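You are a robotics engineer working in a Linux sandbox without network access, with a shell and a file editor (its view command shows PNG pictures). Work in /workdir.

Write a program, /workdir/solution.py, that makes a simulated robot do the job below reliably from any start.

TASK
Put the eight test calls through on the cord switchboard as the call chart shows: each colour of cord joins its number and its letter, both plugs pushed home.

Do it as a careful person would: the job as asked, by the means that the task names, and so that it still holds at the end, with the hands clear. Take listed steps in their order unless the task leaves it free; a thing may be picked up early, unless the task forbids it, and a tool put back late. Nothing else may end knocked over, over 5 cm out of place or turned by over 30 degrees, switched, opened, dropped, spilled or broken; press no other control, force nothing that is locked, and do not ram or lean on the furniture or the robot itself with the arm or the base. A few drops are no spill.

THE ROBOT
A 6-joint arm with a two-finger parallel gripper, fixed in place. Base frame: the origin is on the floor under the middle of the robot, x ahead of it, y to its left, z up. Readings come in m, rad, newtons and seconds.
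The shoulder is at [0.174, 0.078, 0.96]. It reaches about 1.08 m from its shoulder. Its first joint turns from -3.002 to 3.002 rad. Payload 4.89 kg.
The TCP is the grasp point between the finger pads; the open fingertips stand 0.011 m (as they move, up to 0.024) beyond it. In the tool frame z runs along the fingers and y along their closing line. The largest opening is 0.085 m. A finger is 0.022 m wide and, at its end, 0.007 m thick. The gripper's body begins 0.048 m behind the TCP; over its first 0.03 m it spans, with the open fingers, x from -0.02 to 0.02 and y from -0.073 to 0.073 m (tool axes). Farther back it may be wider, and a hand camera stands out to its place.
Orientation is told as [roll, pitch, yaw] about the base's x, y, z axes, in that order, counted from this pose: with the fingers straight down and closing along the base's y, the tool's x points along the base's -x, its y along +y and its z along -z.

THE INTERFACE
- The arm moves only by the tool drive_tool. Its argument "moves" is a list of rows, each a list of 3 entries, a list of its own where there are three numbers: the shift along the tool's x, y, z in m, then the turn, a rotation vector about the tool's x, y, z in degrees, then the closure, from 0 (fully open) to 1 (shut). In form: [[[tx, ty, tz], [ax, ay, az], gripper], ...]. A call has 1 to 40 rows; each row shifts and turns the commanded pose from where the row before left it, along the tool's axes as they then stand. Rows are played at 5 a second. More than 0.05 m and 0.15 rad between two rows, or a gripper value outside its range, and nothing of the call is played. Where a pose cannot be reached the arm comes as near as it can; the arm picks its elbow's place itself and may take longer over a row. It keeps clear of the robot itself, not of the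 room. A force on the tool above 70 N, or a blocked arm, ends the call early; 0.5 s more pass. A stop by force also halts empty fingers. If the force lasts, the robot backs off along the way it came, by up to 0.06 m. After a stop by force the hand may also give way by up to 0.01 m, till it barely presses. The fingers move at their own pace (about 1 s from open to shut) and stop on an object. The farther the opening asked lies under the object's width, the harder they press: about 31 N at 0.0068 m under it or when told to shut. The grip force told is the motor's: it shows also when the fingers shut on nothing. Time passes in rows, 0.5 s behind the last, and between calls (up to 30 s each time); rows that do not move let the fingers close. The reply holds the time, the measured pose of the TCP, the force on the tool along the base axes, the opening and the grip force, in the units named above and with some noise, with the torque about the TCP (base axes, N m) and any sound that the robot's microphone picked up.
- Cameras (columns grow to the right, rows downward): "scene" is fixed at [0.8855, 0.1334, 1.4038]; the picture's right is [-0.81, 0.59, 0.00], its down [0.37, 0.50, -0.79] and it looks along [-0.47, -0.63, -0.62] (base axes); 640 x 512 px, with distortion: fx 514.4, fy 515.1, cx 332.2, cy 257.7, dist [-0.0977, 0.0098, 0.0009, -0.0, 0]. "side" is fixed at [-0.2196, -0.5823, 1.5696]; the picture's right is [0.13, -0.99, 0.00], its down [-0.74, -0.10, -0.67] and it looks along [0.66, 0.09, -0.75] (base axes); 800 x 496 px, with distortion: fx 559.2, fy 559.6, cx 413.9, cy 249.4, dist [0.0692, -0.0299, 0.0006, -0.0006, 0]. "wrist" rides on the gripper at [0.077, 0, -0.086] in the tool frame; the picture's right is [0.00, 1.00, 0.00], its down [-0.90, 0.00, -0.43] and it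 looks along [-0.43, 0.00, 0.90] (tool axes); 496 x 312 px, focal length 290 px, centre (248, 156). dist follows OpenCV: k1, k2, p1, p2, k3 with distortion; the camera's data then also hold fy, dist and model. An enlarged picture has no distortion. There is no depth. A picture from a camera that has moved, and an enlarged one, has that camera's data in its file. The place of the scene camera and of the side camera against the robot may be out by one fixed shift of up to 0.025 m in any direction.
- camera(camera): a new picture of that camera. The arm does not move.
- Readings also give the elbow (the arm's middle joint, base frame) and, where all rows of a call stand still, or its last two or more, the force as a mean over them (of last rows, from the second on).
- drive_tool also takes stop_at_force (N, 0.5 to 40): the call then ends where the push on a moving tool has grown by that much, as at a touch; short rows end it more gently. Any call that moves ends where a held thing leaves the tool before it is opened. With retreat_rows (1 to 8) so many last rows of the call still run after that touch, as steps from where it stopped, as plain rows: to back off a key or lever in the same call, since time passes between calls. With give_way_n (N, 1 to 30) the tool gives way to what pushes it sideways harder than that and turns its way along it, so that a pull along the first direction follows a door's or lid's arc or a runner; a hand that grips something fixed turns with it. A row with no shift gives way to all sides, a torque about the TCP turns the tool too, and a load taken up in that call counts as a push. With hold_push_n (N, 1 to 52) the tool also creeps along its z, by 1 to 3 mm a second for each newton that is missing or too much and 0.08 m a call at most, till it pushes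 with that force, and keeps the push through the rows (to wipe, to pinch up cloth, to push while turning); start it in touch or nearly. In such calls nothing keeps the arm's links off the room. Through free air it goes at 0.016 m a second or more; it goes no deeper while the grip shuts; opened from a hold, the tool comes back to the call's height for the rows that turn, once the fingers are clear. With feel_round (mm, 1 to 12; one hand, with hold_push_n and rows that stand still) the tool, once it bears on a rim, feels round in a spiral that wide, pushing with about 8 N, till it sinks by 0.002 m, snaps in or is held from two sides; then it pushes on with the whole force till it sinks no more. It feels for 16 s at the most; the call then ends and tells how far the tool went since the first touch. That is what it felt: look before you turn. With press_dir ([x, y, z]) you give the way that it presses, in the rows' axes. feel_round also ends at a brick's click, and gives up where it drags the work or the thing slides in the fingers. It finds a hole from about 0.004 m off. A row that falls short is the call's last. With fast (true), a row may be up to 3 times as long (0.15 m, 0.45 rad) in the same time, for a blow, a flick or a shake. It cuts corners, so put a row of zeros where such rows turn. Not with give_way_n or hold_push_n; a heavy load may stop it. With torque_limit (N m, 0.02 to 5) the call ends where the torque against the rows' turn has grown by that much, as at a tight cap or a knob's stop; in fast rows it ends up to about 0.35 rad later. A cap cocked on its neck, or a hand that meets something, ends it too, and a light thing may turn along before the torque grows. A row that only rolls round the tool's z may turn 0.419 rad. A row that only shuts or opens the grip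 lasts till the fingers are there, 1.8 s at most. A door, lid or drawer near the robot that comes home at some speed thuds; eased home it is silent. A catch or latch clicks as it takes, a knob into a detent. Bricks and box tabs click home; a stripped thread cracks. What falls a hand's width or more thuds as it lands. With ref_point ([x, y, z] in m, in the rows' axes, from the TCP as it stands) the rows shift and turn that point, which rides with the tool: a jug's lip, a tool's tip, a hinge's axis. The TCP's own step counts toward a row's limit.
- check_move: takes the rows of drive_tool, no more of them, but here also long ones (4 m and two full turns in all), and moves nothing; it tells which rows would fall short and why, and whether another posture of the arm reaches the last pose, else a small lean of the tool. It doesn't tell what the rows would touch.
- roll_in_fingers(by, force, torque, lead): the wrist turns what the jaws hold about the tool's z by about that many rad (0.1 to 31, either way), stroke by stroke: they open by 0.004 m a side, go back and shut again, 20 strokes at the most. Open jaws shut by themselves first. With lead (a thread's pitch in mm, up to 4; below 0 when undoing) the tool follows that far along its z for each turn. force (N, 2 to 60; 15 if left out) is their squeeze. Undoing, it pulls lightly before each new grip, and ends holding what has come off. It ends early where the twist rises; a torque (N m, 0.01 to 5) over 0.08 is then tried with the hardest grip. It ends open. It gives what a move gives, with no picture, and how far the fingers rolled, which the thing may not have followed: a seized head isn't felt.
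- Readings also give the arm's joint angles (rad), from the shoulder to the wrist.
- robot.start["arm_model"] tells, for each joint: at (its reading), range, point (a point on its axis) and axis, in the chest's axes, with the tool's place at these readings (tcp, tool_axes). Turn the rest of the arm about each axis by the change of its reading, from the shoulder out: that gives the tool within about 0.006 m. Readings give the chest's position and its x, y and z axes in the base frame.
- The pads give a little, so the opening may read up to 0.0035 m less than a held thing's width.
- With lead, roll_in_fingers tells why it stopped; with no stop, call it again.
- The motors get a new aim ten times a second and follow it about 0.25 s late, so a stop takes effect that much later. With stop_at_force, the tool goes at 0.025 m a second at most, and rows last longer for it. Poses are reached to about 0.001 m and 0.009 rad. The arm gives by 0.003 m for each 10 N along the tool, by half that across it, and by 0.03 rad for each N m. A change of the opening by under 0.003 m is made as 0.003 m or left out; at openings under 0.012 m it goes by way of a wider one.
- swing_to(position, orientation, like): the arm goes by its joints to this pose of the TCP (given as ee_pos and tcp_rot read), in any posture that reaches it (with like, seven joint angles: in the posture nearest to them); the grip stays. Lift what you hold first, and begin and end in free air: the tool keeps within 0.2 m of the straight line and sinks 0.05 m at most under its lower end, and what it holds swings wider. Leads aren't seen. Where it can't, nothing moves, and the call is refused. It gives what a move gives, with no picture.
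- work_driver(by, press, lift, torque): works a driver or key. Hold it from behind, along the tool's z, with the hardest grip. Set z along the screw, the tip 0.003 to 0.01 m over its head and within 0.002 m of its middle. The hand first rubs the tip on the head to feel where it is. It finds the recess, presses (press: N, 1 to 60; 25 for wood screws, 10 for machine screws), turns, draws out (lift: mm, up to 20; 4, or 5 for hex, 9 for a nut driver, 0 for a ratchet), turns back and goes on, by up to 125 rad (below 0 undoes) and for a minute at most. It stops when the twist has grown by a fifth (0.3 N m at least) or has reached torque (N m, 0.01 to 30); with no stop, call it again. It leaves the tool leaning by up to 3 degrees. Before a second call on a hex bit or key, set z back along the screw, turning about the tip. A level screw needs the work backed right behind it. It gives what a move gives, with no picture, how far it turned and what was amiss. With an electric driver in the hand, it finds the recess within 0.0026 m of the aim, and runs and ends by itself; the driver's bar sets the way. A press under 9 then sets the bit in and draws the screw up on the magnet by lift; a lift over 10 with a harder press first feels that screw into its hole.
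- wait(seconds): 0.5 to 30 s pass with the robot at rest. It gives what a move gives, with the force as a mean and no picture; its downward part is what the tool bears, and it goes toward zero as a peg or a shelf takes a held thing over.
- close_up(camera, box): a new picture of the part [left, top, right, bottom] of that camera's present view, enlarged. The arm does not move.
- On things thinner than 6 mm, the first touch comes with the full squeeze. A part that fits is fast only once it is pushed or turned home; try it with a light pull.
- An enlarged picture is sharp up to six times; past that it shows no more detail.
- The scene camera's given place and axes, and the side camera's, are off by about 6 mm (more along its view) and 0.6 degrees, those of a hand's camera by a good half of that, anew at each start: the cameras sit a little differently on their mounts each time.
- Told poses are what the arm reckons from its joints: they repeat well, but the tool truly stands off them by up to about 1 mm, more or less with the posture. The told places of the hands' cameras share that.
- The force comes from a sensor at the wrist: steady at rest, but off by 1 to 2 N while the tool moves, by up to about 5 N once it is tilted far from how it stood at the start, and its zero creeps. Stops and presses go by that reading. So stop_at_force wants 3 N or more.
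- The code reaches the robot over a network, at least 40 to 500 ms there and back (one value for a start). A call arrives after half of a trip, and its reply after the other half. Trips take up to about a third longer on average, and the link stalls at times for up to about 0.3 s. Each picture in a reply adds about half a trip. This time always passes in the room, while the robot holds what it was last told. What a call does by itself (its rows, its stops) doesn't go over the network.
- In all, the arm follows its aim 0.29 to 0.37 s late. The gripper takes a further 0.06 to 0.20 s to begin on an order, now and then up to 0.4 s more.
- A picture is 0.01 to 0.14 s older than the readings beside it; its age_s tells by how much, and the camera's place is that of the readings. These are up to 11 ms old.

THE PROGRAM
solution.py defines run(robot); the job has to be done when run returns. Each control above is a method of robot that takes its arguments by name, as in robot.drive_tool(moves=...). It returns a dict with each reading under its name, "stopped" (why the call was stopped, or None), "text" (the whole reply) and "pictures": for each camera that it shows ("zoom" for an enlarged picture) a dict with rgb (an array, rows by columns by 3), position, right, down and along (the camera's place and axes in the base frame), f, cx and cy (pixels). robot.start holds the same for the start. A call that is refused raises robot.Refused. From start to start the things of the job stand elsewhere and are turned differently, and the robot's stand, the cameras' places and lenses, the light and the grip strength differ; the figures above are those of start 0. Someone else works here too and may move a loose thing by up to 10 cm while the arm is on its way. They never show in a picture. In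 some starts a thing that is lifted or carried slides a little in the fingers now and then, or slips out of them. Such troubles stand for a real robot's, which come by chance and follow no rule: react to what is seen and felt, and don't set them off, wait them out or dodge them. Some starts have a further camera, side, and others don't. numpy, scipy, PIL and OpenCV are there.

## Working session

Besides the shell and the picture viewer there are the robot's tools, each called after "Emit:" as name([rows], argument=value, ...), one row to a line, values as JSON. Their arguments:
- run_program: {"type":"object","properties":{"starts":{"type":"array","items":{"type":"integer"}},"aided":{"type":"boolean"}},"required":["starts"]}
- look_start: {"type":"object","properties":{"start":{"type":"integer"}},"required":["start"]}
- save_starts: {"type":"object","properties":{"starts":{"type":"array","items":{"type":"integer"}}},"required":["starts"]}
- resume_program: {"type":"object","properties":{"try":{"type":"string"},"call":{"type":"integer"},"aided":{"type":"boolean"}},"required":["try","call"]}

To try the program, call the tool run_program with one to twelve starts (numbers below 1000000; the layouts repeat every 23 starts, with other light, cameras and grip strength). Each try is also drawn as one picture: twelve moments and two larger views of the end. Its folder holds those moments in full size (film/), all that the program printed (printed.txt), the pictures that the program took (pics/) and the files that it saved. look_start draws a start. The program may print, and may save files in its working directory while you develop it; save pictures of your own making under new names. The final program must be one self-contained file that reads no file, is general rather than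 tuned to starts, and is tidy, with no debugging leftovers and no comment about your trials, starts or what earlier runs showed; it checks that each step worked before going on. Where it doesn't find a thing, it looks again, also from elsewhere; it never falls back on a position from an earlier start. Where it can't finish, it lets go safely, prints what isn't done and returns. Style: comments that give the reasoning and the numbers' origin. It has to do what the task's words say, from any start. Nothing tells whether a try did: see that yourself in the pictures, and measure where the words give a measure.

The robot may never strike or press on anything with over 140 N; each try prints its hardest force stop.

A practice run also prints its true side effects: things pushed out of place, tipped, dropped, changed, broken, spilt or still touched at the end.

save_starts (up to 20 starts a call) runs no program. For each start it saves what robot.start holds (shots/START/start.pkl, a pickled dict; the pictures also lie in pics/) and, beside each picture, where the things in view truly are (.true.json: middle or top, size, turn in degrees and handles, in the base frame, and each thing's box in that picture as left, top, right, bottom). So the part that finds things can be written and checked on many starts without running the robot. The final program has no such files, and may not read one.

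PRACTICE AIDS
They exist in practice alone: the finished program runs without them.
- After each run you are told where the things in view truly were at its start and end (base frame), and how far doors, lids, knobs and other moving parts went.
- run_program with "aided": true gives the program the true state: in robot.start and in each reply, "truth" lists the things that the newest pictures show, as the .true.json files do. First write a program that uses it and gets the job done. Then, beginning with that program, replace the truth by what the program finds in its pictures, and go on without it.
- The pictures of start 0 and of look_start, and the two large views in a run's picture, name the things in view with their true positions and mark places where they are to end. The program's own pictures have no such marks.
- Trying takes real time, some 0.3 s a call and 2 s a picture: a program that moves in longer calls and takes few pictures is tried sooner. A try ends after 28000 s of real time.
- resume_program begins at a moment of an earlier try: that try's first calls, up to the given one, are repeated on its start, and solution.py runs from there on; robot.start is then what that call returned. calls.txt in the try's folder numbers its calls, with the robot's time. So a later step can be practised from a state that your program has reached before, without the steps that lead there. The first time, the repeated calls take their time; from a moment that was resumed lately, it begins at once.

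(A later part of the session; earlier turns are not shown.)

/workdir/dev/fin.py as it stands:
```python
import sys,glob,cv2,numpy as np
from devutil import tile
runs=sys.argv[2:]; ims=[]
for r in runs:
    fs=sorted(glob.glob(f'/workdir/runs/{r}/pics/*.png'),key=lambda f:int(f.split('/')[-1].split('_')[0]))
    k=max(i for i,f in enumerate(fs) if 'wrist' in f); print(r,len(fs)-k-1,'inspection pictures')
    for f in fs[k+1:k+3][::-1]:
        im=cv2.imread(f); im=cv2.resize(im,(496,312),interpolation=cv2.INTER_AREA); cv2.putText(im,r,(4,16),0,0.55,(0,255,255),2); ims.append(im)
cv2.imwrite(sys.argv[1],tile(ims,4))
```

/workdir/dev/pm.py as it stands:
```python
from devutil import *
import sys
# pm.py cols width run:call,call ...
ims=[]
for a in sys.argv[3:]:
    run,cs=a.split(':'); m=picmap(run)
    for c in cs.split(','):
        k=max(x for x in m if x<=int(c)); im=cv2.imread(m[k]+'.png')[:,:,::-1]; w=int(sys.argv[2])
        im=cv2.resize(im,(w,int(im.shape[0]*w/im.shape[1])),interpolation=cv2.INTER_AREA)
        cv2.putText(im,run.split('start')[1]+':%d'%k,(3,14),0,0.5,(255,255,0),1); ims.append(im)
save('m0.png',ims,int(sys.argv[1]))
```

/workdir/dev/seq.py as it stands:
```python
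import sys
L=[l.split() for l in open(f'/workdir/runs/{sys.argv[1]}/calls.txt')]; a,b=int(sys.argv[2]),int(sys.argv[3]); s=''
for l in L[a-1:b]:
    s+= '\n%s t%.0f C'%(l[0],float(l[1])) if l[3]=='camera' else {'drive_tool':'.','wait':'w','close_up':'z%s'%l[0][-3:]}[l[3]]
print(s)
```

Emit:
run_program(starts=[232,237,241,242,243,244,245,246,247,248,249,250])

```text
start 232: the program ran to its end; ended at 1718 s after 712 calls; force stops 0; side effects: none; picture: runs/042_start232/film.png
truly, at the start (base frame, m): red patch cord middle [0.174, -0.737, 0.743]; red patch plug middle [0.25, -0.64, 0.747], turned -49.0 degrees; red patch plug middle [0.279, -0.673, 0.747], turned 132.0 degrees; blue patch cord middle [0.786, -0.254, 0.744]; blue patch plug middle [0.69, -0.327, 0.747], turned -43.0 degrees; blue patch plug middle [0.719, -0.362, 0.747], turned -40.0 degrees; yellow patch cord middle [0.283, -0.846, 0.744]; yellow patch plug middle [0.372, -0.763, 0.747], turned 127.0 degrees; yellow patch plug middle [0.4, -0.797, 0.747], turned 123.0 degrees; green patch cord middle [0.567, -0.163, 0.742]; green patch plug middle [0.496, -0.265, 0.747], turned 156.0 degrees; green patch plug middle [0.536, -0.283, 0.747], turned 156.0 degrees; white patch cord middle [0.85, -0.312, 0.743]; white patch plug middle [0.744, -0.376, 0.747], turned -50.0 degrees; white patch plug middle [0.772, -0.409, 0.747], turned 131.0 degrees; orange patch cord middle [0.253, -0.796, 0.744]
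truly, at the end (base frame, m): red patch cord middle [0.616, -0.498, 0.823]; red patch plug middle [0.549, -0.451, 0.807], turned 22.0 degrees; red patch plug middle [0.655, -0.455, 0.807], turned -54.0 degrees; blue patch cord middle [0.669, -0.46, 0.824]; blue patch plug middle [0.611, -0.401, 0.807], turned 57.0 degrees; blue patch plug middle [0.624, -0.48, 0.807], turned 130.0 degrees; yellow patch cord middle [0.54, -0.579, 0.846]; yellow patch plug middle [0.456, -0.527, 0.807], turned -13.0 degrees; yellow patch plug middle [0.594, -0.506, 0.807], turned -154.0 degrees; green patch cord middle [0.614, -0.494, 0.833]; green patch plug middle [0.58, -0.426, 0.807], turned 39.0 degrees; green patch plug middle [0.563, -0.531, 0.807], turned 120.0 degrees; white patch cord middle [0.479, -0.623, 0.835]; white patch plug middle [0.395, -0.578, 0.807], turned 21.0 degrees; white patch plug middle [0.532, -0.556, 0.807], turned 124.0 degrees; orange patch cord middle [0.563, -0.547, 0.845]
All eight calls are put through.

start 237: the program ran to its end; ended at 2393 s after 1003 calls; force stops 0; side effects: none; picture: runs/042_start237/film.png
truly, at the start (base frame, m): red patch cord middle [0.251, -0.83, 0.743]; red patch plug middle [0.304, -0.719, 0.747], turned -36.0 degrees; red patch plug middle [0.34, -0.745, 0.747], turned 144.0 degrees; blue patch cord middle [0.805, -0.361, 0.743]; blue patch plug middle [0.703, -0.431, 0.747], turned 135.0 degrees; blue patch plug middle [0.734, -0.462, 0.747], turned 135.0 degrees; yellow patch cord middle [0.423, -0.888, 0.743]; yellow patch plug middle [0.484, -0.78, 0.747], turned 141.0 degrees; yellow patch plug middle [0.518, -0.808, 0.747], turned -40.0 degrees; green patch cord middle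 [0.723, -0.257, 0.744]; green patch plug middle [0.605, -0.301, 0.747], turned 117.0 degrees; green patch plug middle [0.626, -0.331, 0.747], turned 124.0 degrees; white patch cord middle [0.801, -0.467, 0.743]; white patch plug middle [0.709, -0.551, 0.747], turned -38.0 degrees; white patch plug middle [0.744, -0.578, 0.747], turned 143.0 degrees; orange patch cord middle [0.298, -0.913, 0.743]
truly, at the end (base frame, m): red patch cord middle [0.589, -0.548, 0.842]; red patch plug middle [0.622, -0.49, 0.807], turned -48.0 degrees; red patch plug middle [0.516, -0.499, 0.807], turned -99.0 degrees; blue patch cord middle [0.636, -0.492, 0.821]; blue patch plug middle [0.572, -0.442, 0.807], turned 48.0 degrees; blue patch plug middle [0.594, -0.519, 0.807], turned 138.0 degrees; yellow patch cord middle [0.514, -0.617, 0.867]; yellow patch plug middle [0.433, -0.586, 0.807], turned 58.0 degrees; yellow patch plug middle [0.567, -0.548, 0.807], turned -10.0 degrees; green patch cord middle [0.604, -0.546, 0.856]; green patch plug middle [0.544, -0.471, 0.807], turned 82.0 degrees; green patch plug middle [0.539, -0.577, 0.807], turned 124.0 degrees; white patch cord middle [0.471, -0.666, 0.848]; white patch plug middle [0.378, -0.644, 0.807], turned 86.0 degrees; white patch plug middle [0.511, -0.606, 0.807], turned 130.0 degrees; orange patch cord middle [0.547, -0.589, 0.831]
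Looking again: no loose orange plug in sight.
Looking again: the fingers did not close on the plug alone.
All eight calls are put through.

start 241: the program ran to its end; ended at 2844 s after 1161 calls; force stops 0; side effects: none; picture: runs/042_start241/film.png
truly, at the start (base frame, m): red patch cord middle [0.27, -0.739, 0.743]; red patch plug middle [0.33, -0.631, 0.747], turned -40.0 degrees; red patch plug middle [0.364, -0.659, 0.747], turned 141.0 degrees; blue patch cord middle [0.813, -0.377, 0.743]; blue patch plug middle [0.703, -0.434, 0.747], turned 128.0 degrees; blue patch plug middle [0.73, -0.469, 0.747], turned 128.0 degrees; yellow patch cord middle [0.48, -0.811, 0.743]; yellow patch plug middle [0.519, -0.693, 0.747], turned 152.0 degrees; yellow patch plug middle [0.558, -0.714, 0.747], turned -28.0 degrees; green patch cord middle [0.742, -0.14, 0.743]; green patch plug middle [0.637, -0.205, 0.747], turned -49.0 degrees; green patch plug middle [0.666, -0.238, 0.747], turned 132.0 degrees; white patch cord middle [0.961, -0.334, 0.743]; white patch plug middle [0.838, -0.345, 0.747], turned -76.0 degrees; white patch plug middle [0.85, -0.39, 0.747], turned -72.0 degrees; orange patch cord middle [0.315, -0.812, 0.743]
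truly, at the end (base frame, m): red patch cord middle [0.606, -0.436, 0.871]; red patch plug middle [0.548, -0.383, 0.807], turned 44.0 degrees; red patch plug middle [0.654, -0.377, 0.807], turned -47.0 degrees; blue patch cord middle [0.67, -0.384, 0.825]; blue patch plug middle [0.605, -0.327, 0.807], turned 46.0 degrees; blue patch plug middle [0.625, -0.405, 0.807], turned 136.0 degrees; yellow patch cord middle [0.547, -0.503, 0.861]; yellow patch plug middle [0.597, -0.433, 0.807], turned -51.0 degrees; yellow patch plug middle [0.462, -0.467, 0.807], turned -100.0 degrees; green patch cord middle [0.616, -0.431, 0.823]; green patch plug middle [0.568, -0.461, 0.807], turned 105.0 degrees; green patch plug middle [0.576, -0.355, 0.807], turned 130.0 degrees; white patch cord middle [0.494, -0.553, 0.867]; white patch plug middle [0.54, -0.489, 0.807], turned 133.0 degrees; white patch plug middle [0.405, -0.524, 0.807], turned -142.0 degrees; orange patch cord middle [0.587, -0.479, 0.825]
Looking again: no loose white plug in sight.
Looking again: the fingers came down on something.
Looking again: the fingers came down on something.
Looking again: the plug left the fingers or its cord was caught.
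Looking again: no loose white plug in sight.
Looking again: no loose white plug in sight.
Looking again: no loose white plug in sight.
Looking again: the plug left the fingers or its cord was caught.
Looking again: no loose white plug in sight.
Looking again: no loose white plug in sight.
Looking again: no loose white plug in sight.
Looking again: no loose white plug in sight.
Looking again: no loose white plug in sight.
Looking again: no loose white plug in sight.
Looking again: no loose white plug in sight.
All eight calls are put through.

start 242: the program ran to its end; ended at 1742 s after 750 calls; force stops 0; side effects: none; picture: runs/042_start242/film.png
truly, at the start (base frame, m): red patch cord middle [0.131, -0.786, 0.743]; red patch plug middle [0.201, -0.684, 0.747], turned -46.0 degrees; red patch plug middle [0.232, -0.716, 0.747], turned 136.0 degrees; blue patch cord middle [0.709, -0.316, 0.743]; blue patch plug middle [0.606, -0.385, 0.747], turned 134.0 degrees; blue patch plug middle [0.637, -0.417, 0.747], turned 135.0 degrees; yellow patch cord middle [0.305, -0.9, 0.743]; yellow patch plug middle [0.418, -0.849, 0.747], turned 104.0 degrees; yellow patch plug middle [0.429, -0.892, 0.747], turned -76.0 degrees; green patch cord middle [0.53, -0.31, 0.743]; green patch plug middle [0.425, -0.349, 0.747], turned -77.0 degrees; green patch plug middle [0.435, -0.392, 0.747], turned 103.0 degrees; white patch cord middle [0.77, -0.382, 0.743]; white patch plug middle [0.666, -0.45, 0.747], turned -47.0 degrees; white patch plug middle [0.696, -0.482, 0.747], turned 134.0 degrees; orange patch cord middle [0.176, -0.89, 0.743]
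truly, at the end (base frame, m): red patch cord middle [0.505, -0.556, 0.881]; red patch plug middle [0.447, -0.507, 0.807], turned 43.0 degrees; red patch plug middle [0.553, -0.499, 0.807], turned -46.0 degrees; blue patch cord middle [0.562, -0.498, 0.817]; blue patch plug middle [0.503, -0.45, 0.807], turned 83.0 degrees; blue patch plug middle [0.524, -0.527, 0.807], turned 137.0 degrees; yellow patch cord middle [0.449, -0.621, 0.87]; yellow patch plug middle [0.496, -0.556, 0.807], turned -49.0 degrees; yellow patch plug middle [0.362, -0.592, 0.807], turned -99.0 degrees; green patch cord middle [0.499, -0.537, 0.839]; green patch plug middle [0.475, -0.478, 0.807], turned 135.0 degrees; green patch plug middle [0.468, -0.584, 0.807], turned 172.0 degrees; white patch cord middle [0.391, -0.673, 0.834]; white patch plug middle [0.306, -0.649, 0.807], turned 142.0 degrees; white patch plug middle [0.44, -0.613, 0.807], turned 170.0 degrees; orange patch cord middle [0.451, -0.611, 0.83]
Looking again: no loose green plug in sight.
All eight calls are put through.

start 243: the program ran to its end; ended at 1946 s after 781 calls; force stops 0; side effects: none; picture: runs/042_start243/film.png
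truly, at the start (base frame, m): red patch cord middle [0.044, -0.792, 0.743]; red patch plug middle [0.115, -0.69, 0.747], turned -45.0 degrees; red patch plug middle [0.146, -0.721, 0.747], turned 135.0 degrees; blue patch cord middle [0.632, -0.33, 0.743]; blue patch plug middle [0.53, -0.4, 0.747], turned 135.0 degrees; blue patch plug middle [0.561, -0.431, 0.747], turned 135.0 degrees; yellow patch cord middle [0.166, -0.902, 0.743]; yellow patch plug middle [0.239, -0.802, 0.747], turned 134.0 degrees; yellow patch plug middle [0.269, -0.834, 0.747], turned -46.0 degrees; green patch cord middle [0.522, -0.203, 0.744]; green patch plug middle [0.416, -0.267, 0.747], turned 130.0 degrees; green patch plug middle [0.445, -0.299, 0.747], turned 134.0 degrees; white patch cord middle [0.724, -0.384, 0.743]; white patch plug middle [0.626, -0.461, 0.747], turned -42.0 degrees; white patch plug middle [0.659, -0.49, 0.747], turned 138.0 degrees; orange patch cord middle [0.113, -0.838, 0.743]
truly, at the end (base frame, m): red patch cord middle [0.396, -0.513, 0.857]; red patch plug middle [0.333, -0.471, 0.807], turned 88.0 degrees; red patch plug middle [0.436, -0.446, 0.807], turned -38.0 degrees; blue patch cord middle [0.453, -0.449, 0.824]; blue patch plug middle [0.379, -0.405, 0.807], turned 56.0 degrees; blue patch plug middle [0.413, -0.478, 0.807], turned 148.0 degrees; yellow patch cord middle [0.352, -0.586, 0.859]; yellow patch plug middle [0.39, -0.511, 0.807], turned -41.0 degrees; yellow patch plug middle [0.264, -0.569, 0.807], turned -91.0 degrees; green patch cord middle [0.427, -0.499, 0.862]; green patch plug middle [0.356, -0.438, 0.807], turned 91.0 degrees; green patch plug middle [0.367, -0.544, 0.807], turned 144.0 degrees; white patch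 cord middle [0.302, -0.658, 0.849]; white patch plug middle [0.218, -0.635, 0.807], turned 71.0 degrees; white patch plug middle [0.344, -0.577, 0.807], turned 138.0 degrees; orange patch cord middle [0.377, -0.559, 0.836]
All eight calls are put through.

start 244: the program ran to its end; ended at 4394 s after 1965 calls; force stops 0; side effects: none; picture: runs/042_start244/film.png
truly, at the start (base frame, m): red patch cord middle [0.229, -0.828, 0.743]; red patch plug middle [0.294, -0.724, 0.747], turned -43.0 degrees; red patch plug middle [0.327, -0.753, 0.747], turned 138.0 degrees; blue patch cord middle [0.792, -0.351, 0.743]; blue patch plug middle [0.703, -0.437, 0.747], turned 145.0 degrees; blue patch plug middle [0.739, -0.463, 0.747], turned 145.0 degrees; yellow patch cord middle [0.352, -0.93, 0.743]; yellow patch plug middle [0.424, -0.829, 0.747], turned 135.0 degrees; yellow patch plug middle [0.454, -0.86, 0.747], turned -46.0 degrees; green patch cord middle [0.704, -0.228, 0.743]; green patch plug middle [0.608, -0.306, 0.747], turned -41.0 degrees; green patch plug middle [0.641, -0.335, 0.747], turned 139.0 degrees; white patch cord middle [0.851, -0.479, 0.743]; white patch plug middle [0.81, -0.596, 0.747], turned -10.0 degrees; white patch plug middle [0.853, -0.603, 0.747], turned 171.0 degrees; orange patch cord middle [0.27, -0.902, 0.743]
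truly, at the end (base frame, m): red patch cord middle [0.646, -0.597, 0.836]; red patch plug middle [0.675, -0.54, 0.807], turned -60.0 degrees; red patch plug middle [0.57, -0.551, 0.807], turned -97.0 degrees; blue patch cord middle [0.691, -0.524, 0.82]; blue patch plug middle [0.624, -0.492, 0.807], turned 43.0 degrees; blue patch plug middle [0.648, -0.569, 0.807], turned 148.0 degrees; yellow patch cord middle [0.582, -0.634, 0.875]; yellow patch plug middle [0.621, -0.599, 0.807], turned -41.0 degrees; yellow patch plug middle [0.488, -0.639, 0.807], turned -23.0 degrees; green patch cord middle [0.642, -0.594, 0.826]; green patch plug middle [0.594, -0.628, 0.807], turned 120.0 degrees; green patch plug middle [0.597, -0.522, 0.807], turned 129.0 degrees; white patch cord middle [0.499, -0.635, 0.86]; white patch plug middle [0.434, -0.697, 0.807], turned 136.0 degrees; white patch plug middle [0.567, -0.657, 0.807], turned -71.0 degrees; orange patch cord middle [0.549, -0.636, 0.851]
Looking again: the fingers did not close on the plug alone.
Looking again: no way to take hold of a yellow plug.
Looking again: the fingers did not close on the plug alone.
Looking again: the plug left the fingers or its cord was caught.
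Looking again: the plug left the fingers or its cord was caught.
Looking again: the plug left the fingers or its cord was caught.
Looking again: the plug left the fingers or its cord was caught.
Looking again: the plug left the fingers or its cord was caught.
Looking again: the plug left the fingers or its cord was caught.
Looking again: no loose purple plug in sight.
Looking again: the plug left the fingers or its cord was caught.
Looking again: no way to take hold of a purple plug.
Looking again: the plug left the fingers or its cord was caught.
Looking again: the plug left the fingers or its cord was caught.
Not done: purple 7-E.

start 245: the program ran to its end; ended at 1873 s after 778 calls; force stops 0; side effects: none; picture: runs/042_start245/film.png
truly, at the start (base frame, m): red patch cord middle [0.131, -0.788, 0.743]; red patch plug middle [0.204, -0.688, 0.747], turned -47.0 degrees; red patch plug middle [0.234, -0.72, 0.747], turned 134.0 degrees; blue patch cord middle [0.703, -0.33, 0.743]; blue patch plug middle [0.601, -0.4, 0.747], turned 135.0 degrees; blue patch plug middle [0.632, -0.431, 0.747], turned 135.0 degrees; yellow patch cord middle [0.246, -0.923, 0.743]; yellow patch plug middle [0.322, -0.825, 0.747], turned 132.0 degrees; yellow patch plug middle [0.351, -0.858, 0.747], turned -48.0 degrees; green patch cord middle [0.583, -0.169, 0.743]; green patch plug middle [0.493, -0.255, 0.747], turned -36.0 degrees; green patch plug middle [0.529, -0.28, 0.747], turned 144.0 degrees; white patch cord middle [0.796, -0.369, 0.743]; white patch plug middle [0.696, -0.443, 0.747], turned -43.0 degrees; white patch plug middle [0.728, -0.473, 0.747], turned 137.0 degrees; orange patch cord middle [0.175, -0.89, 0.743]
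truly, at the end (base frame, m): red patch cord middle [0.477, -0.54, 0.877]; red patch plug middle [0.429, -0.479, 0.807], turned 33.0 degrees; red patch plug middle [0.535, -0.492, 0.807], turned -57.0 degrees; blue patch cord middle [0.548, -0.5, 0.824]; blue patch plug middle [0.496, -0.434, 0.807], turned 36.0 degrees; blue patch plug middle [0.502, -0.515, 0.807], turned 126.0 degrees; yellow patch cord middle [0.407, -0.592, 0.862]; yellow patch plug middle [0.468, -0.537, 0.807], turned -59.0 degrees; yellow patch plug middle [0.33, -0.546, 0.807], turned -110.0 degrees; green patch cord middle [0.5, -0.518, 0.835]; green patch plug middle [0.463, -0.456, 0.807], turned 10.0 degrees; green patch plug middle [0.435, -0.559, 0.807], turned 129.0 degrees; white patch cord middle [0.343, -0.639, 0.843]; white patch plug middle [0.263, -0.59, 0.807], turned 77.0 degrees; white patch plug middle [0.402, -0.581, 0.807], turned 120.0 degrees; orange patch cord middle [0.433, -0.571, 0.841]
All eight calls are put through.

start 246: the program ran to its end; ended at 1799 s after 754 calls; force stops 0; side effects: none; picture: runs/042_start246/film.png
truly, at the start (base frame, m): red patch cord middle [0.245, -0.861, 0.748]; red patch plug middle [0.307, -0.757, 0.747], turned 153.0 degrees; red patch plug middle [0.334, -0.783, 0.747], turned 128.0 degrees; blue patch cord middle [0.846, -0.34, 0.743]; blue patch plug middle [0.744, -0.41, 0.747], turned 135.0 degrees; blue patch plug middle [0.775, -0.441, 0.747], turned 135.0 degrees; yellow patch cord middle [0.416, -0.861, 0.743]; yellow patch plug middle [0.494, -0.765, 0.747], turned 132.0 degrees; yellow patch plug middle [0.522, -0.798, 0.747], turned -49.0 degrees; green patch cord middle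 [0.708, -0.253, 0.743]; green patch plug middle [0.601, -0.314, 0.747], turned -51.0 degrees; green patch plug middle [0.629, -0.348, 0.747], turned 130.0 degrees; white patch cord middle [0.902, -0.513, 0.743]; white patch plug middle [0.804, -0.588, 0.747], turned -43.0 degrees; white patch plug middle [0.836, -0.618, 0.747], turned 138.0 degrees; orange patch cord middle [0.265, -0.899, 0.743]
truly, at the end (base frame, m): red patch cord middle [0.617, -0.499, 0.855]; red patch plug middle [0.527, -0.507, 0.807], turned -74.0 degrees; red patch plug middle [0.633, -0.523, 0.807], turned 140.0 degrees; blue patch cord middle [0.653, -0.518, 0.83]; blue patch plug middle [0.599, -0.544, 0.807], turned 129.0 degrees; blue patch plug middle [0.595, -0.464, 0.807], turned -131.0 degrees; yellow patch cord middle [0.505, -0.621, 0.857]; yellow patch plug middle [0.565, -0.566, 0.807], turned -62.0 degrees; yellow patch plug middle [0.427, -0.572, 0.807], turned -96.0 degrees; green patch cord middle [0.585, -0.567, 0.827]; green patch plug middle [0.532, -0.588, 0.807], turned 95.0 degrees; green patch plug middle [0.561, -0.485, 0.807], turned 119.0 degrees; white patch cord middle [0.439, -0.66, 0.841]; white patch plug middle [0.359, -0.615, 0.807], turned 92.0 degrees; white patch plug middle [0.498, -0.609, 0.807], turned -131.0 degrees; orange patch cord middle [0.533, -0.616, 0.857]
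All eight calls are put through.

start 247: the program ran to its end; ended at 1827 s after 667 calls; force stops 0; side effects: none; picture: runs/042_start247/film.png
truly, at the start (base frame, m): red patch cord middle [0.259, -0.676, 0.743]; red patch plug middle [0.32, -0.568, 0.747], turned -40.0 degrees; red patch plug middle [0.354, -0.597, 0.747], turned 141.0 degrees; blue patch cord middle [0.832, -0.21, 0.743]; blue patch plug middle [0.73, -0.28, 0.747], turned 135.0 degrees; blue patch plug middle [0.761, -0.311, 0.747], turned 135.0 degrees; yellow patch cord middle [0.365, -0.844, 0.743]; yellow patch plug middle [0.43, -0.738, 0.747], turned 139.0 degrees; yellow patch plug middle [0.463, -0.767, 0.747], turned -42.0 degrees; green patch cord middle [0.703, -0.073, 0.743]; green patch plug middle [0.608, -0.152, 0.747], turned -41.0 degrees; green patch plug middle [0.641, -0.18, 0.747], turned 140.0 degrees; white patch cord middle [0.879, -0.28, 0.743]; white patch plug middle [0.781, -0.355, 0.747], turned -43.0 degrees; white patch plug middle [0.813, -0.385, 0.747], turned 137.0 degrees; orange patch cord middle [0.307, -0.734, 0.743]
truly, at the end (base frame, m): red patch cord middle [0.624, -0.442, 0.876]; red patch plug middle [0.562, -0.395, 0.807], turned 48.0 degrees; red patch plug middle [0.667, -0.381, 0.807], turned -42.0 degrees; blue patch cord middle [0.683, -0.386, 0.824]; blue patch plug middle [0.615, -0.335, 0.807], turned 53.0 degrees; blue patch plug middle [0.641, -0.411, 0.807], turned 141.0 degrees; yellow patch cord middle [0.59, -0.443, 0.858]; yellow patch plug middle [0.614, -0.441, 0.807], turned -42.0 degrees; yellow patch plug middle [0.482, -0.484, 0.807], turned -94.0 degrees; green patch cord middle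 [0.634, -0.435, 0.827]; green patch plug middle [0.587, -0.471, 0.807], turned 110.0 degrees; green patch plug middle [0.588, -0.365, 0.807], turned 137.0 degrees; white patch cord middle [0.525, -0.57, 0.833]; white patch plug middle [0.561, -0.501, 0.807], turned 137.0 degrees; white patch plug middle [0.429, -0.544, 0.807], turned -131.0 degrees; orange patch cord middle [0.594, -0.48, 0.856]
All eight calls are put through.

start 248: the program ran to its end; ended at 2011 s after 763 calls; force stops 0; side effects: none; picture: runs/042_start248/film.png
truly, at the start (base frame, m): red patch cord middle [0.254, -0.819, 0.743]; red patch plug middle [0.315, -0.712, 0.747], turned -40.0 degrees; red patch plug middle [0.349, -0.74, 0.747], turned 140.0 degrees; blue patch cord middle [0.852, -0.318, 0.743]; blue patch plug middle [0.752, -0.392, 0.747], turned 137.0 degrees; blue patch plug middle [0.784, -0.422, 0.747], turned 138.0 degrees; yellow patch cord middle [0.396, -0.875, 0.743]; yellow patch plug middle [0.477, -0.78, 0.747], turned 130.0 degrees; yellow patch plug middle [0.505, -0.814, 0.747], turned -51.0 degrees; green patch cord middle [0.741, -0.164, 0.743]; green patch plug middle [0.649, -0.247, 0.747], turned -38.0 degrees; green patch plug middle [0.684, -0.274, 0.747], turned 142.0 degrees; white patch cord middle [0.921, -0.46, 0.743]; white patch plug middle [0.812, -0.519, 0.747], turned -52.0 degrees; white patch plug middle [0.84, -0.553, 0.747], turned 129.0 degrees; orange patch cord middle [0.326, -0.858, 0.743]
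truly, at the end (base frame, m): red patch cord middle [0.627, -0.547, 0.865]; red patch plug middle [0.67, -0.49, 0.807], turned -49.0 degrees; red patch plug middle [0.564, -0.491, 0.807], turned -104.0 degrees; blue patch cord middle [0.687, -0.496, 0.822]; blue patch plug middle [0.624, -0.438, 0.807], turned 42.0 degrees; blue patch plug middle [0.641, -0.517, 0.807], turned 132.0 degrees; yellow patch cord middle [0.558, -0.605, 0.869]; yellow patch plug middle [0.611, -0.543, 0.807], turned -52.0 degrees; yellow patch plug middle [0.475, -0.571, 0.807], turned -102.0 degrees; green patch cord middle [0.631, -0.539, 0.827]; green patch plug middle [0.581, -0.57, 0.807], turned 82.0 degrees; green patch plug middle [0.594, -0.465, 0.807], turned 128.0 degrees; white patch cord middle [0.495, -0.657, 0.847]; white patch plug middle [0.551, -0.597, 0.807], turned 130.0 degrees; white patch plug middle [0.415, -0.624, 0.807], turned -107.0 degrees; orange patch cord middle [0.587, -0.579, 0.853]
Looking again: the fingers came down on something.
All eight calls are put through.

start 249: the program ran to its end; ended at 1700 s after 689 calls; force stops 0; side effects: none; picture: runs/042_start249/film.png
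truly, at the start (base frame, m): red patch cord middle [0.193, -0.723, 0.743]; red patch plug middle [0.261, -0.62, 0.747], turned -44.0 degrees; red patch plug middle [0.293, -0.65, 0.747], turned 136.0 degrees; blue patch cord middle [0.779, -0.258, 0.743]; blue patch plug middle [0.675, -0.325, 0.747], turned 133.0 degrees; blue patch plug middle [0.705, -0.357, 0.747], turned 134.0 degrees; yellow patch cord middle [0.294, -0.865, 0.743]; yellow patch plug middle [0.362, -0.761, 0.747], turned -46.0 degrees; yellow patch plug middle [0.393, -0.792, 0.747], turned -44.0 degrees; green patch cord middle [0.591, -0.186, 0.743]; green patch plug middle [0.493, -0.262, 0.747], turned -43.0 degrees; green patch plug middle [0.526, -0.292, 0.747], turned 138.0 degrees; white patch cord middle [0.878, -0.355, 0.743]; white patch plug middle [0.759, -0.39, 0.747], turned -64.0 degrees; white patch plug middle [0.779, -0.429, 0.747], turned 117.0 degrees; orange patch cord middle [0.248, -0.827, 0.743]
truly, at the end (base frame, m): red patch cord middle [0.583, -0.5, 0.878]; red patch plug middle [0.525, -0.448, 0.807], turned 44.0 degrees; red patch plug middle [0.632, -0.444, 0.807], turned -47.0 degrees; blue patch cord middle [0.646, -0.449, 0.825]; blue patch plug middle [0.584, -0.393, 0.807], turned 44.0 degrees; blue patch plug middle [0.603, -0.471, 0.807], turned 135.0 degrees; yellow patch cord middle [0.522, -0.563, 0.867]; yellow patch plug middle [0.573, -0.499, 0.807], turned -50.0 degrees; yellow patch plug middle [0.438, -0.53, 0.807], turned -101.0 degrees; green patch cord middle [0.593, -0.495, 0.828]; green patch plug middle [0.544, -0.526, 0.807], turned 104.0 degrees; green patch plug middle [0.555, -0.42, 0.807], turned 130.0 degrees; white patch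 cord middle [0.468, -0.617, 0.859]; white patch plug middle [0.379, -0.584, 0.807], turned 136.0 degrees; white patch plug middle [0.515, -0.553, 0.807], turned -156.0 degrees; orange patch cord middle [0.548, -0.534, 0.856]
All eight calls are put through.

start 250: the program ran to its end; ended at 1828 s after 738 calls; force stops 0; side effects: none; picture: runs/042_start250/film.png
truly, at the start (base frame, m): red patch cord middle [0.133, -0.773, 0.743]; red patch plug middle [0.21, -0.676, 0.747], turned -49.0 degrees; red patch plug middle [0.239, -0.709, 0.747], turned 132.0 degrees; blue patch cord middle [0.761, -0.284, 0.743]; blue patch plug middle [0.652, -0.344, 0.747], turned 130.0 degrees; blue patch plug middle [0.68, -0.378, 0.747], turned 130.0 degrees; yellow patch cord middle [0.26, -0.905, 0.743]; yellow patch plug middle [0.334, -0.805, 0.747], turned 134.0 degrees; yellow patch plug middle [0.364, -0.837, 0.747], turned -47.0 degrees; green patch cord middle [0.642, -0.131, 0.743]; green patch plug middle [0.545, -0.208, 0.747], turned -42.0 degrees; green patch plug middle [0.577, -0.237, 0.747], turned 138.0 degrees; white patch cord middle [0.878, -0.526, 0.743]; white patch plug middle [0.754, -0.534, 0.747], turned -77.0 degrees; white patch plug middle [0.764, -0.577, 0.747], turned 104.0 degrees; orange patch cord middle [0.307, -0.781, 0.743]
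truly, at the end (base frame, m): red patch cord middle [0.528, -0.499, 0.87]; red patch plug middle [0.473, -0.448, 0.807], turned 44.0 degrees; red patch plug middle [0.579, -0.442, 0.807], turned -46.0 degrees; blue patch cord middle [0.595, -0.447, 0.825]; blue patch plug middle [0.531, -0.392, 0.807], turned 46.0 degrees; blue patch plug middle [0.551, -0.47, 0.807], turned 137.0 degrees; yellow patch cord middle [0.472, -0.566, 0.857]; yellow patch plug middle [0.522, -0.498, 0.807], turned -50.0 degrees; yellow patch plug middle [0.388, -0.532, 0.807], turned -100.0 degrees; green patch cord middle [0.543, -0.493, 0.827]; green patch plug middle [0.494, -0.526, 0.807], turned 103.0 degrees; green patch plug middle [0.502, -0.42, 0.807], turned 131.0 degrees; white patch cord middle [0.408, -0.619, 0.853]; white patch plug middle [0.465, -0.554, 0.807], turned 135.0 degrees; white patch plug middle [0.331, -0.588, 0.807], turned -102.0 degrees; orange patch cord middle [0.502, -0.54, 0.855]
All eight calls are put through.
```

```bash
cd /workdir/dev; python3 fin.py m0.png 042_start232 042_start237 042_start241 042_start242 042_start243 042_start244; python3 fin.py m1.png 042_start245 042_start246 042_start247 042_start248 042_start249 042_start250; for s in 244 241; do echo == $s; python3 seq.py 042_start$s 40 2000 | cut -c1-130; done
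```

```text
042_start232 4 inspection pictures
042_start237 5 inspection pictures
042_start241 3 inspection pictures
042_start242 6 inspection pictures
042_start243 4 inspection pictures
042_start244 7 inspection pictures
042_start245 4 inspection pictures
042_start246 4 inspection pictures
042_start247 4 inspection pictures
042_start248 4 inspection pictures
042_start249 4 inspection pictures
042_start250 4 inspection pictures
== 244
z40.z42..w.z47......w.z56.w.z60.....w.......
74 t128 C.z76.z78..w.z83.....z89.w.z93......w.......
108 t212 C.z110.z112.z114.z116.z118.z120..w.z125......w.z134.w.z138......w.......
153 t336 C.z155.z157..w.z162........
171 t378 C.z173.z175........w.z186.w.z190......w.......
205 t484 C.z207.z209........w.z220.w.z224......w.......
239 t589 C.z241.z243........w.z254.w.z258......w.......
273 t692 C.z275.z277.z279.z281.z283.z285.z287...w.z293......w.z302.w.z306......w.......
321 t818 C.z323.z325..w.z330.....z336.w.z340......w.......
355 t898 C.z357.z359.z361.z363.z365.z367.z369..w.z374......w.z383.w.z387......w.......
402 t1024 C.z404.z406...w.z412..........
423 t1079 C.z425.z427..w.z432.....z438.w.z442......w.......
457 t1158 C.z459.z461.z463.z465.z467.z469.z471.z473..w.z478.......w.z488.w.z492......w.......
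507 t1295 C.z509.z511..w.z516.....z522.w.z526......w.......
541 t1385 C.z543.z545.z547.z549.z551.z553..w.z558..........
569 t1461 C.z571.z573..w.z578...............
594 t1523 C.z596.z598..
601 t1538 C.z603.z605..w.z610.........
620 t1578 C.z622.z624.z626.z628.z630.z632..w.z637.......w.z647.w.z651......w.......
666 t1708 C.z668.z670.......z678.w.z682......w......w......w........
712 t1801 C.z714.z716.......z724.w.z728......w.........
745 t1882 C.z747.z749.......z757.w.z761....w.z768......w.........
785 t1980 C.z787.z789.......z797.w.z801....w.z808......w......w......w........
838 t2091 C.z840.z842.z844.z846.z848..w.z853...........
865 t2157 C.z867.z869..w.z874.......w.z884.w.z888......w......w......w.......
917 t2293 C.z919.z921..w.z926.....z932.w.z936......w.......
951 t2373 C.z953.z955.z957.z959.z961.......z969.w.z973......w........
989 t2461 C.z991.z993........w.z004.w.z008......w.......
1023 t2566 C.z025.z027..w.z032.....z038.w.z042......w.......
1057 t2652 C.z059.z061.z063.z065.z067..w.z072.........
1082 t2714 C.z084.z086.z088.z090.z092.z094.z096.z098.z100..
1103 t2748 C.z105.z107.......w......w......w......w......w......w......w.......z165.z167.z169.
1171 t2864 C.......w......w......w......w......w......w......w.......
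1229 t2961 C.z231.z233.z235.z237.z239...w.z245.......w.z255.w.z259......w.......
1274 t3093 C.z276.z278.z280...w.z286.....z292.w.z296......w.......
1311 t3191 C.z313.z315.......w......w......w......w......w......w......w.......z373.z375.z377.z379.
1381 t3312 C.z383.z385.......w......w......w.......
1415 t3375 C.z417.z419.......w......w......w......w......w......w......w.......z477.z479.z481.z483.
1485 t3497 C.z487.z489.......w......w......w......w......w.......
1533 t3577 C.z535.z537.z539.......w......w......w.......
1569 t3641 C.z571.z573.......w......w......w......w......w.......
1617 t3722 C.z619.z621.......w......w......w......w......w......w......w.......
1679 t3824 C.......w......w......w......w......w......w......w.......z737.z739.z741.
1743 t3932 C.z745.z747.z749.......w......w......w.......
1779 t3994 C.z781.z783.......w......w......w.......
1813 t4055 C.z815.z817........w......w......w.......
1848 t4117 C.z850.z852........w......w......w.......
1883 t4180 C.z885.z887.z889.........
1899 t4217 C.z901.z903..
1906 t4229 C.z908.z910..w.z915..............
1930 t4310 C.z932.z934..w.z939........
1948 t4353 C.z950.z952.z954.z956.z958.z960.z962...
== 241
.z41
42 t62 C.z44.z46..w.z51......w.z60.w.z64.....w.......
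78 t139 C.z80.z82..w.z87.....z93.w.z97......w.......
112 t227 C.z114.z116.z118.z120.z122.z124.z126..w.z131......w.z140.w.z144......w.......
159 t358 C.z161.z163..w.z168.....z174.w.z178......w.......
193 t445 C.z195.z197.z199.z201.z203.z205.z207..w.z212......w.z221.w.z225......w.......
240 t574 C.z242.z244..w.z249.....z255.w.z259......w.......
274 t661 C.z276.z278.z280.z282.z284.z286.z288..w.z293..........
304 t742 C.z306.z308..w.z313......w.z322.w.z326......w.......
341 t852 C.z343.z345.z347.z349.z351.z353.z355.z357.z359..
362 t887 C.z364.z366..w.z371......
378 t927 C.z380.z382..w.z387......
394 t966 C.z396.z398..w.z403..........
414 t1016 C.z416.z418.z420.z422.z424.z426.z428..w.z433......w.z442.w.z446......w.......
461 t1147 C.z463.z465..w.z470.....z476.w.z480......w.......
495 t1234 C.z497.z499.z501.z503.z505.z507.z509..w.z514..........
525 t1307 C.z527.z529...w.z535......w.z544.w.z548......w.......
563 t1421 C.z565.z567..w.z572.....z578.w.z582......w.......
597 t1511 C.z599.z601.z603.z605.z607.z609.z611..w.z616......w.z625.w.z629......w.......
644 t1638 C.z646.z648..w.z653.....z659.w.z663......w.......
678 t1723 C.z680.z682.z684.z686.z688..w.z693.......w.z703.w.z707..w......w.......
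725 t1852 C.z727.z729..w.z734.....z740.w.z744......w.......
759 t1940 C.z761.z763.z765.z767.z769.z771.z773.z775.z777.z779.z781.z783.z785.z787.z789.z791.z793.z795..
798 t2020 C.z800.z802.z804.z806.z808.z810.z812.z814.z816..
819 t2064 C.z821.z823.z825.z827.z829.z831.z833.z835.z837..
840 t2105 C.......z848.w.z852......w.........
869 t2185 C.z871.z873.z875.z877.z879.z881.z883.z885.z887.z889.z891.z893.z895.z897.z899.z901.z903.z905..
908 t2270 C.z910.z912.z914.z916.z918.z920.z922.z924.z926..
929 t2317 C.z931.z933.z935.z937.z939.z941.z943.z945.z947..
950 t2366 C.z952.z954.z956.z958.z960.z962.z964.z966.z968.z970.z972..
975 t2420 C.z977.z979.z981.z983.z985.z987.z989.z991.z993.z995.z997.z999.z001.z003.z005.z007.z009.z011..
1014 t2504 C.z016.z018.z020.z022.z024.z026.z028.z030.z032..
1035 t2549 C.z037.z039.z041.z043.z045.z047.z049.z051.z053..
1056 t2595 C.......w......w......w.......
1086 t2652 C.z088.z090.z092.z094.z096.z098.z100.z102..w.z107..........
1118 t2727 C.z120.z122..w.z127.....z133.w.z137......w.......
1152 t2818 C.z154.z156.z158...
```

View /workdir/dev/m0.png

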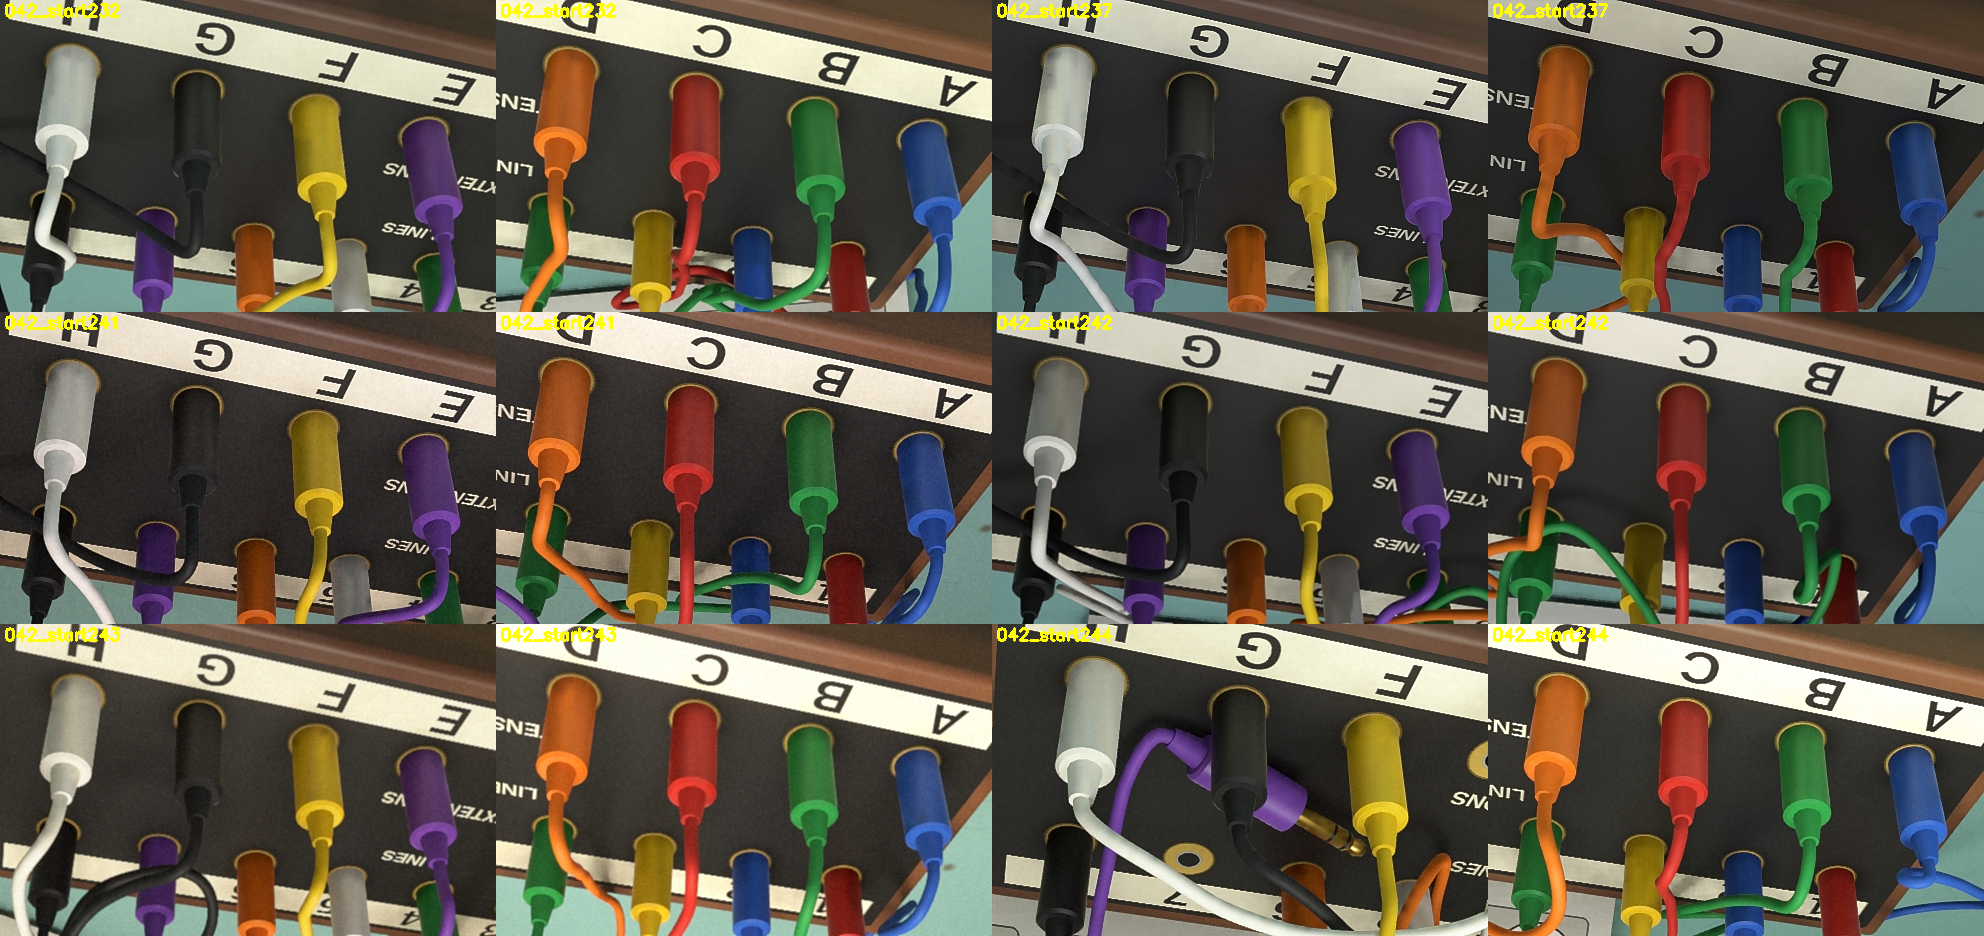

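View /workdir/dev/m1.png

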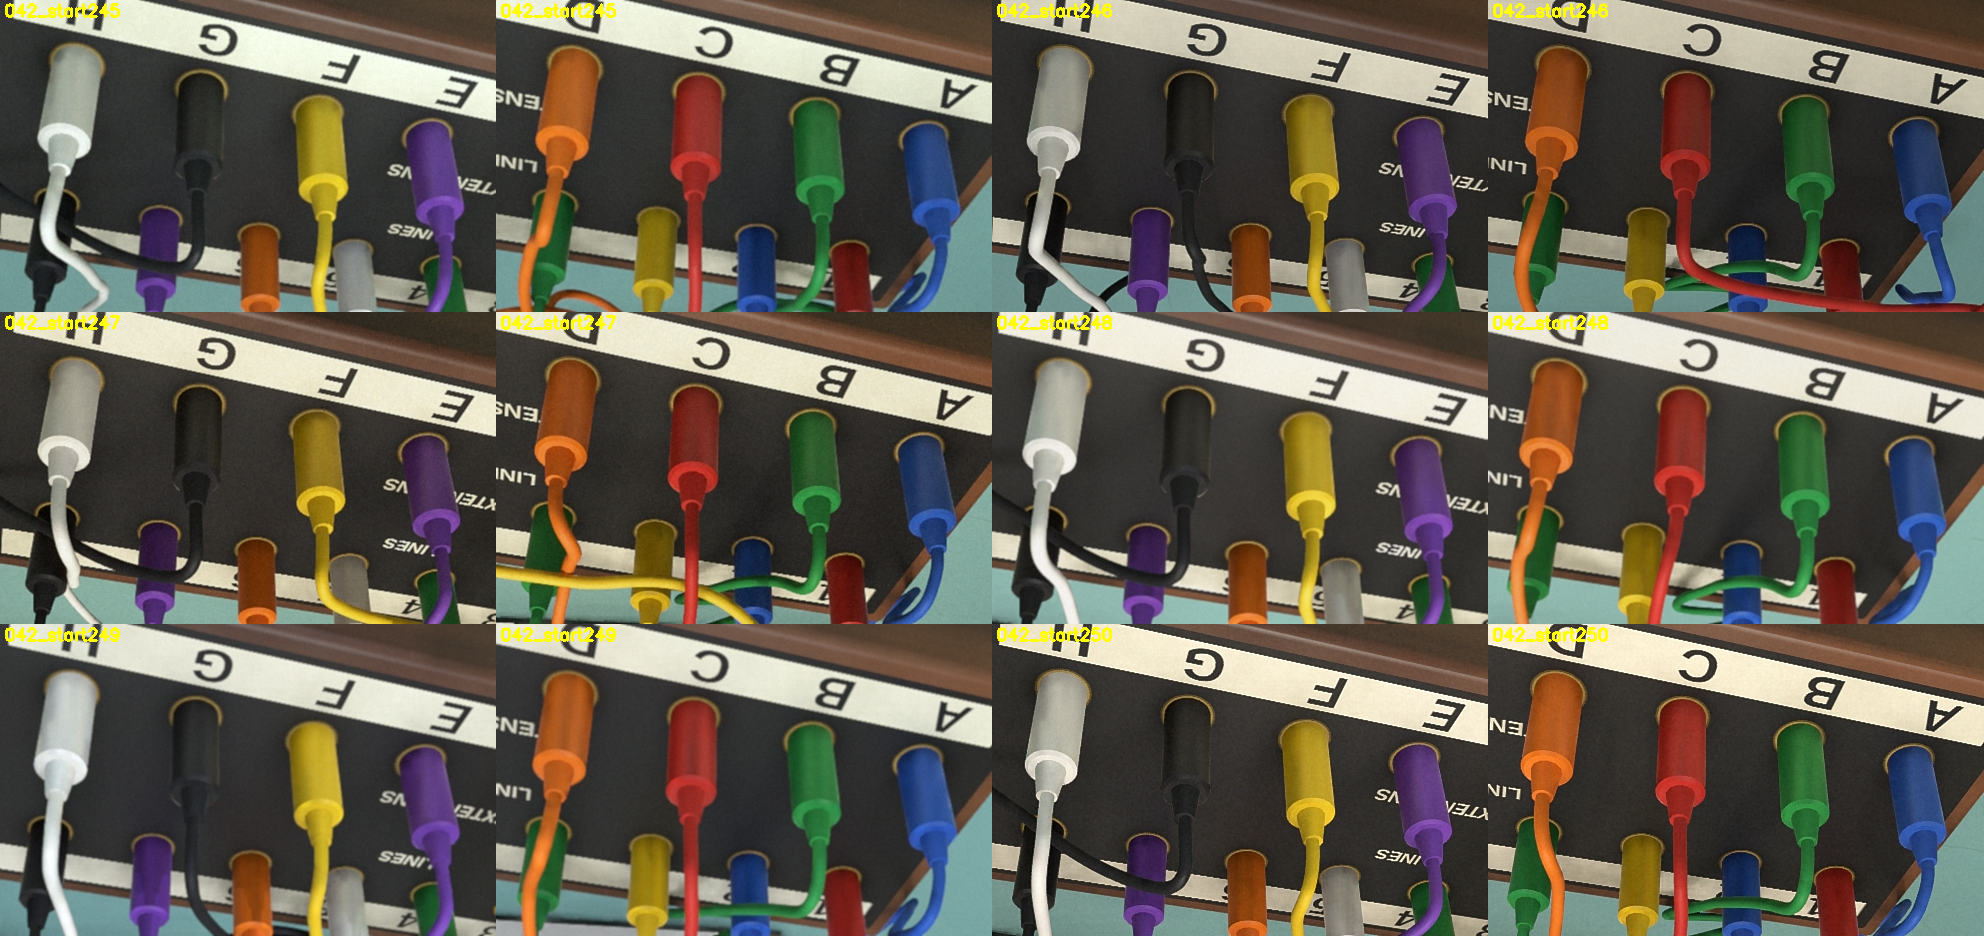

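```bash
cd /workdir; cmp solution.py dev/final_042.py && echo same; python3 -m py_compile solution.py && echo compiles; wc -l solution.py; grep -n -i -E "open\(|truth|pickle|imwrite|\.save\(|trial|start [0-9]+|earlier run|debug" solution.py | head -20; ls -d */042_start* 042_start* 2>/dev/null | head -20
```

```text
same
compiles
1969 solution.py
1300:        def in_the_open(plug):
1303:        return [plug for plug in spot_plugs(view, centre, half) if plug.score > 0.3 and in_the_open(plug)]
runs/042_start232
runs/042_start237
runs/042_start241
runs/042_start242
runs/042_start243
runs/042_start244
runs/042_start245
runs/042_start246
runs/042_start247
runs/042_start248
runs/042_start249
runs/042_start250
```

```bash
cd /workdir/dev; timeout 100 python3 pm.py 4 480 042_start244:632,647,670,716,1067,1887,1903,1910,1934 042_start241:345,763,1102; ls -la m0.png
```

```text
-rw-r--r-- 1 agent agent 2460036 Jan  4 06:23 m0.png
```

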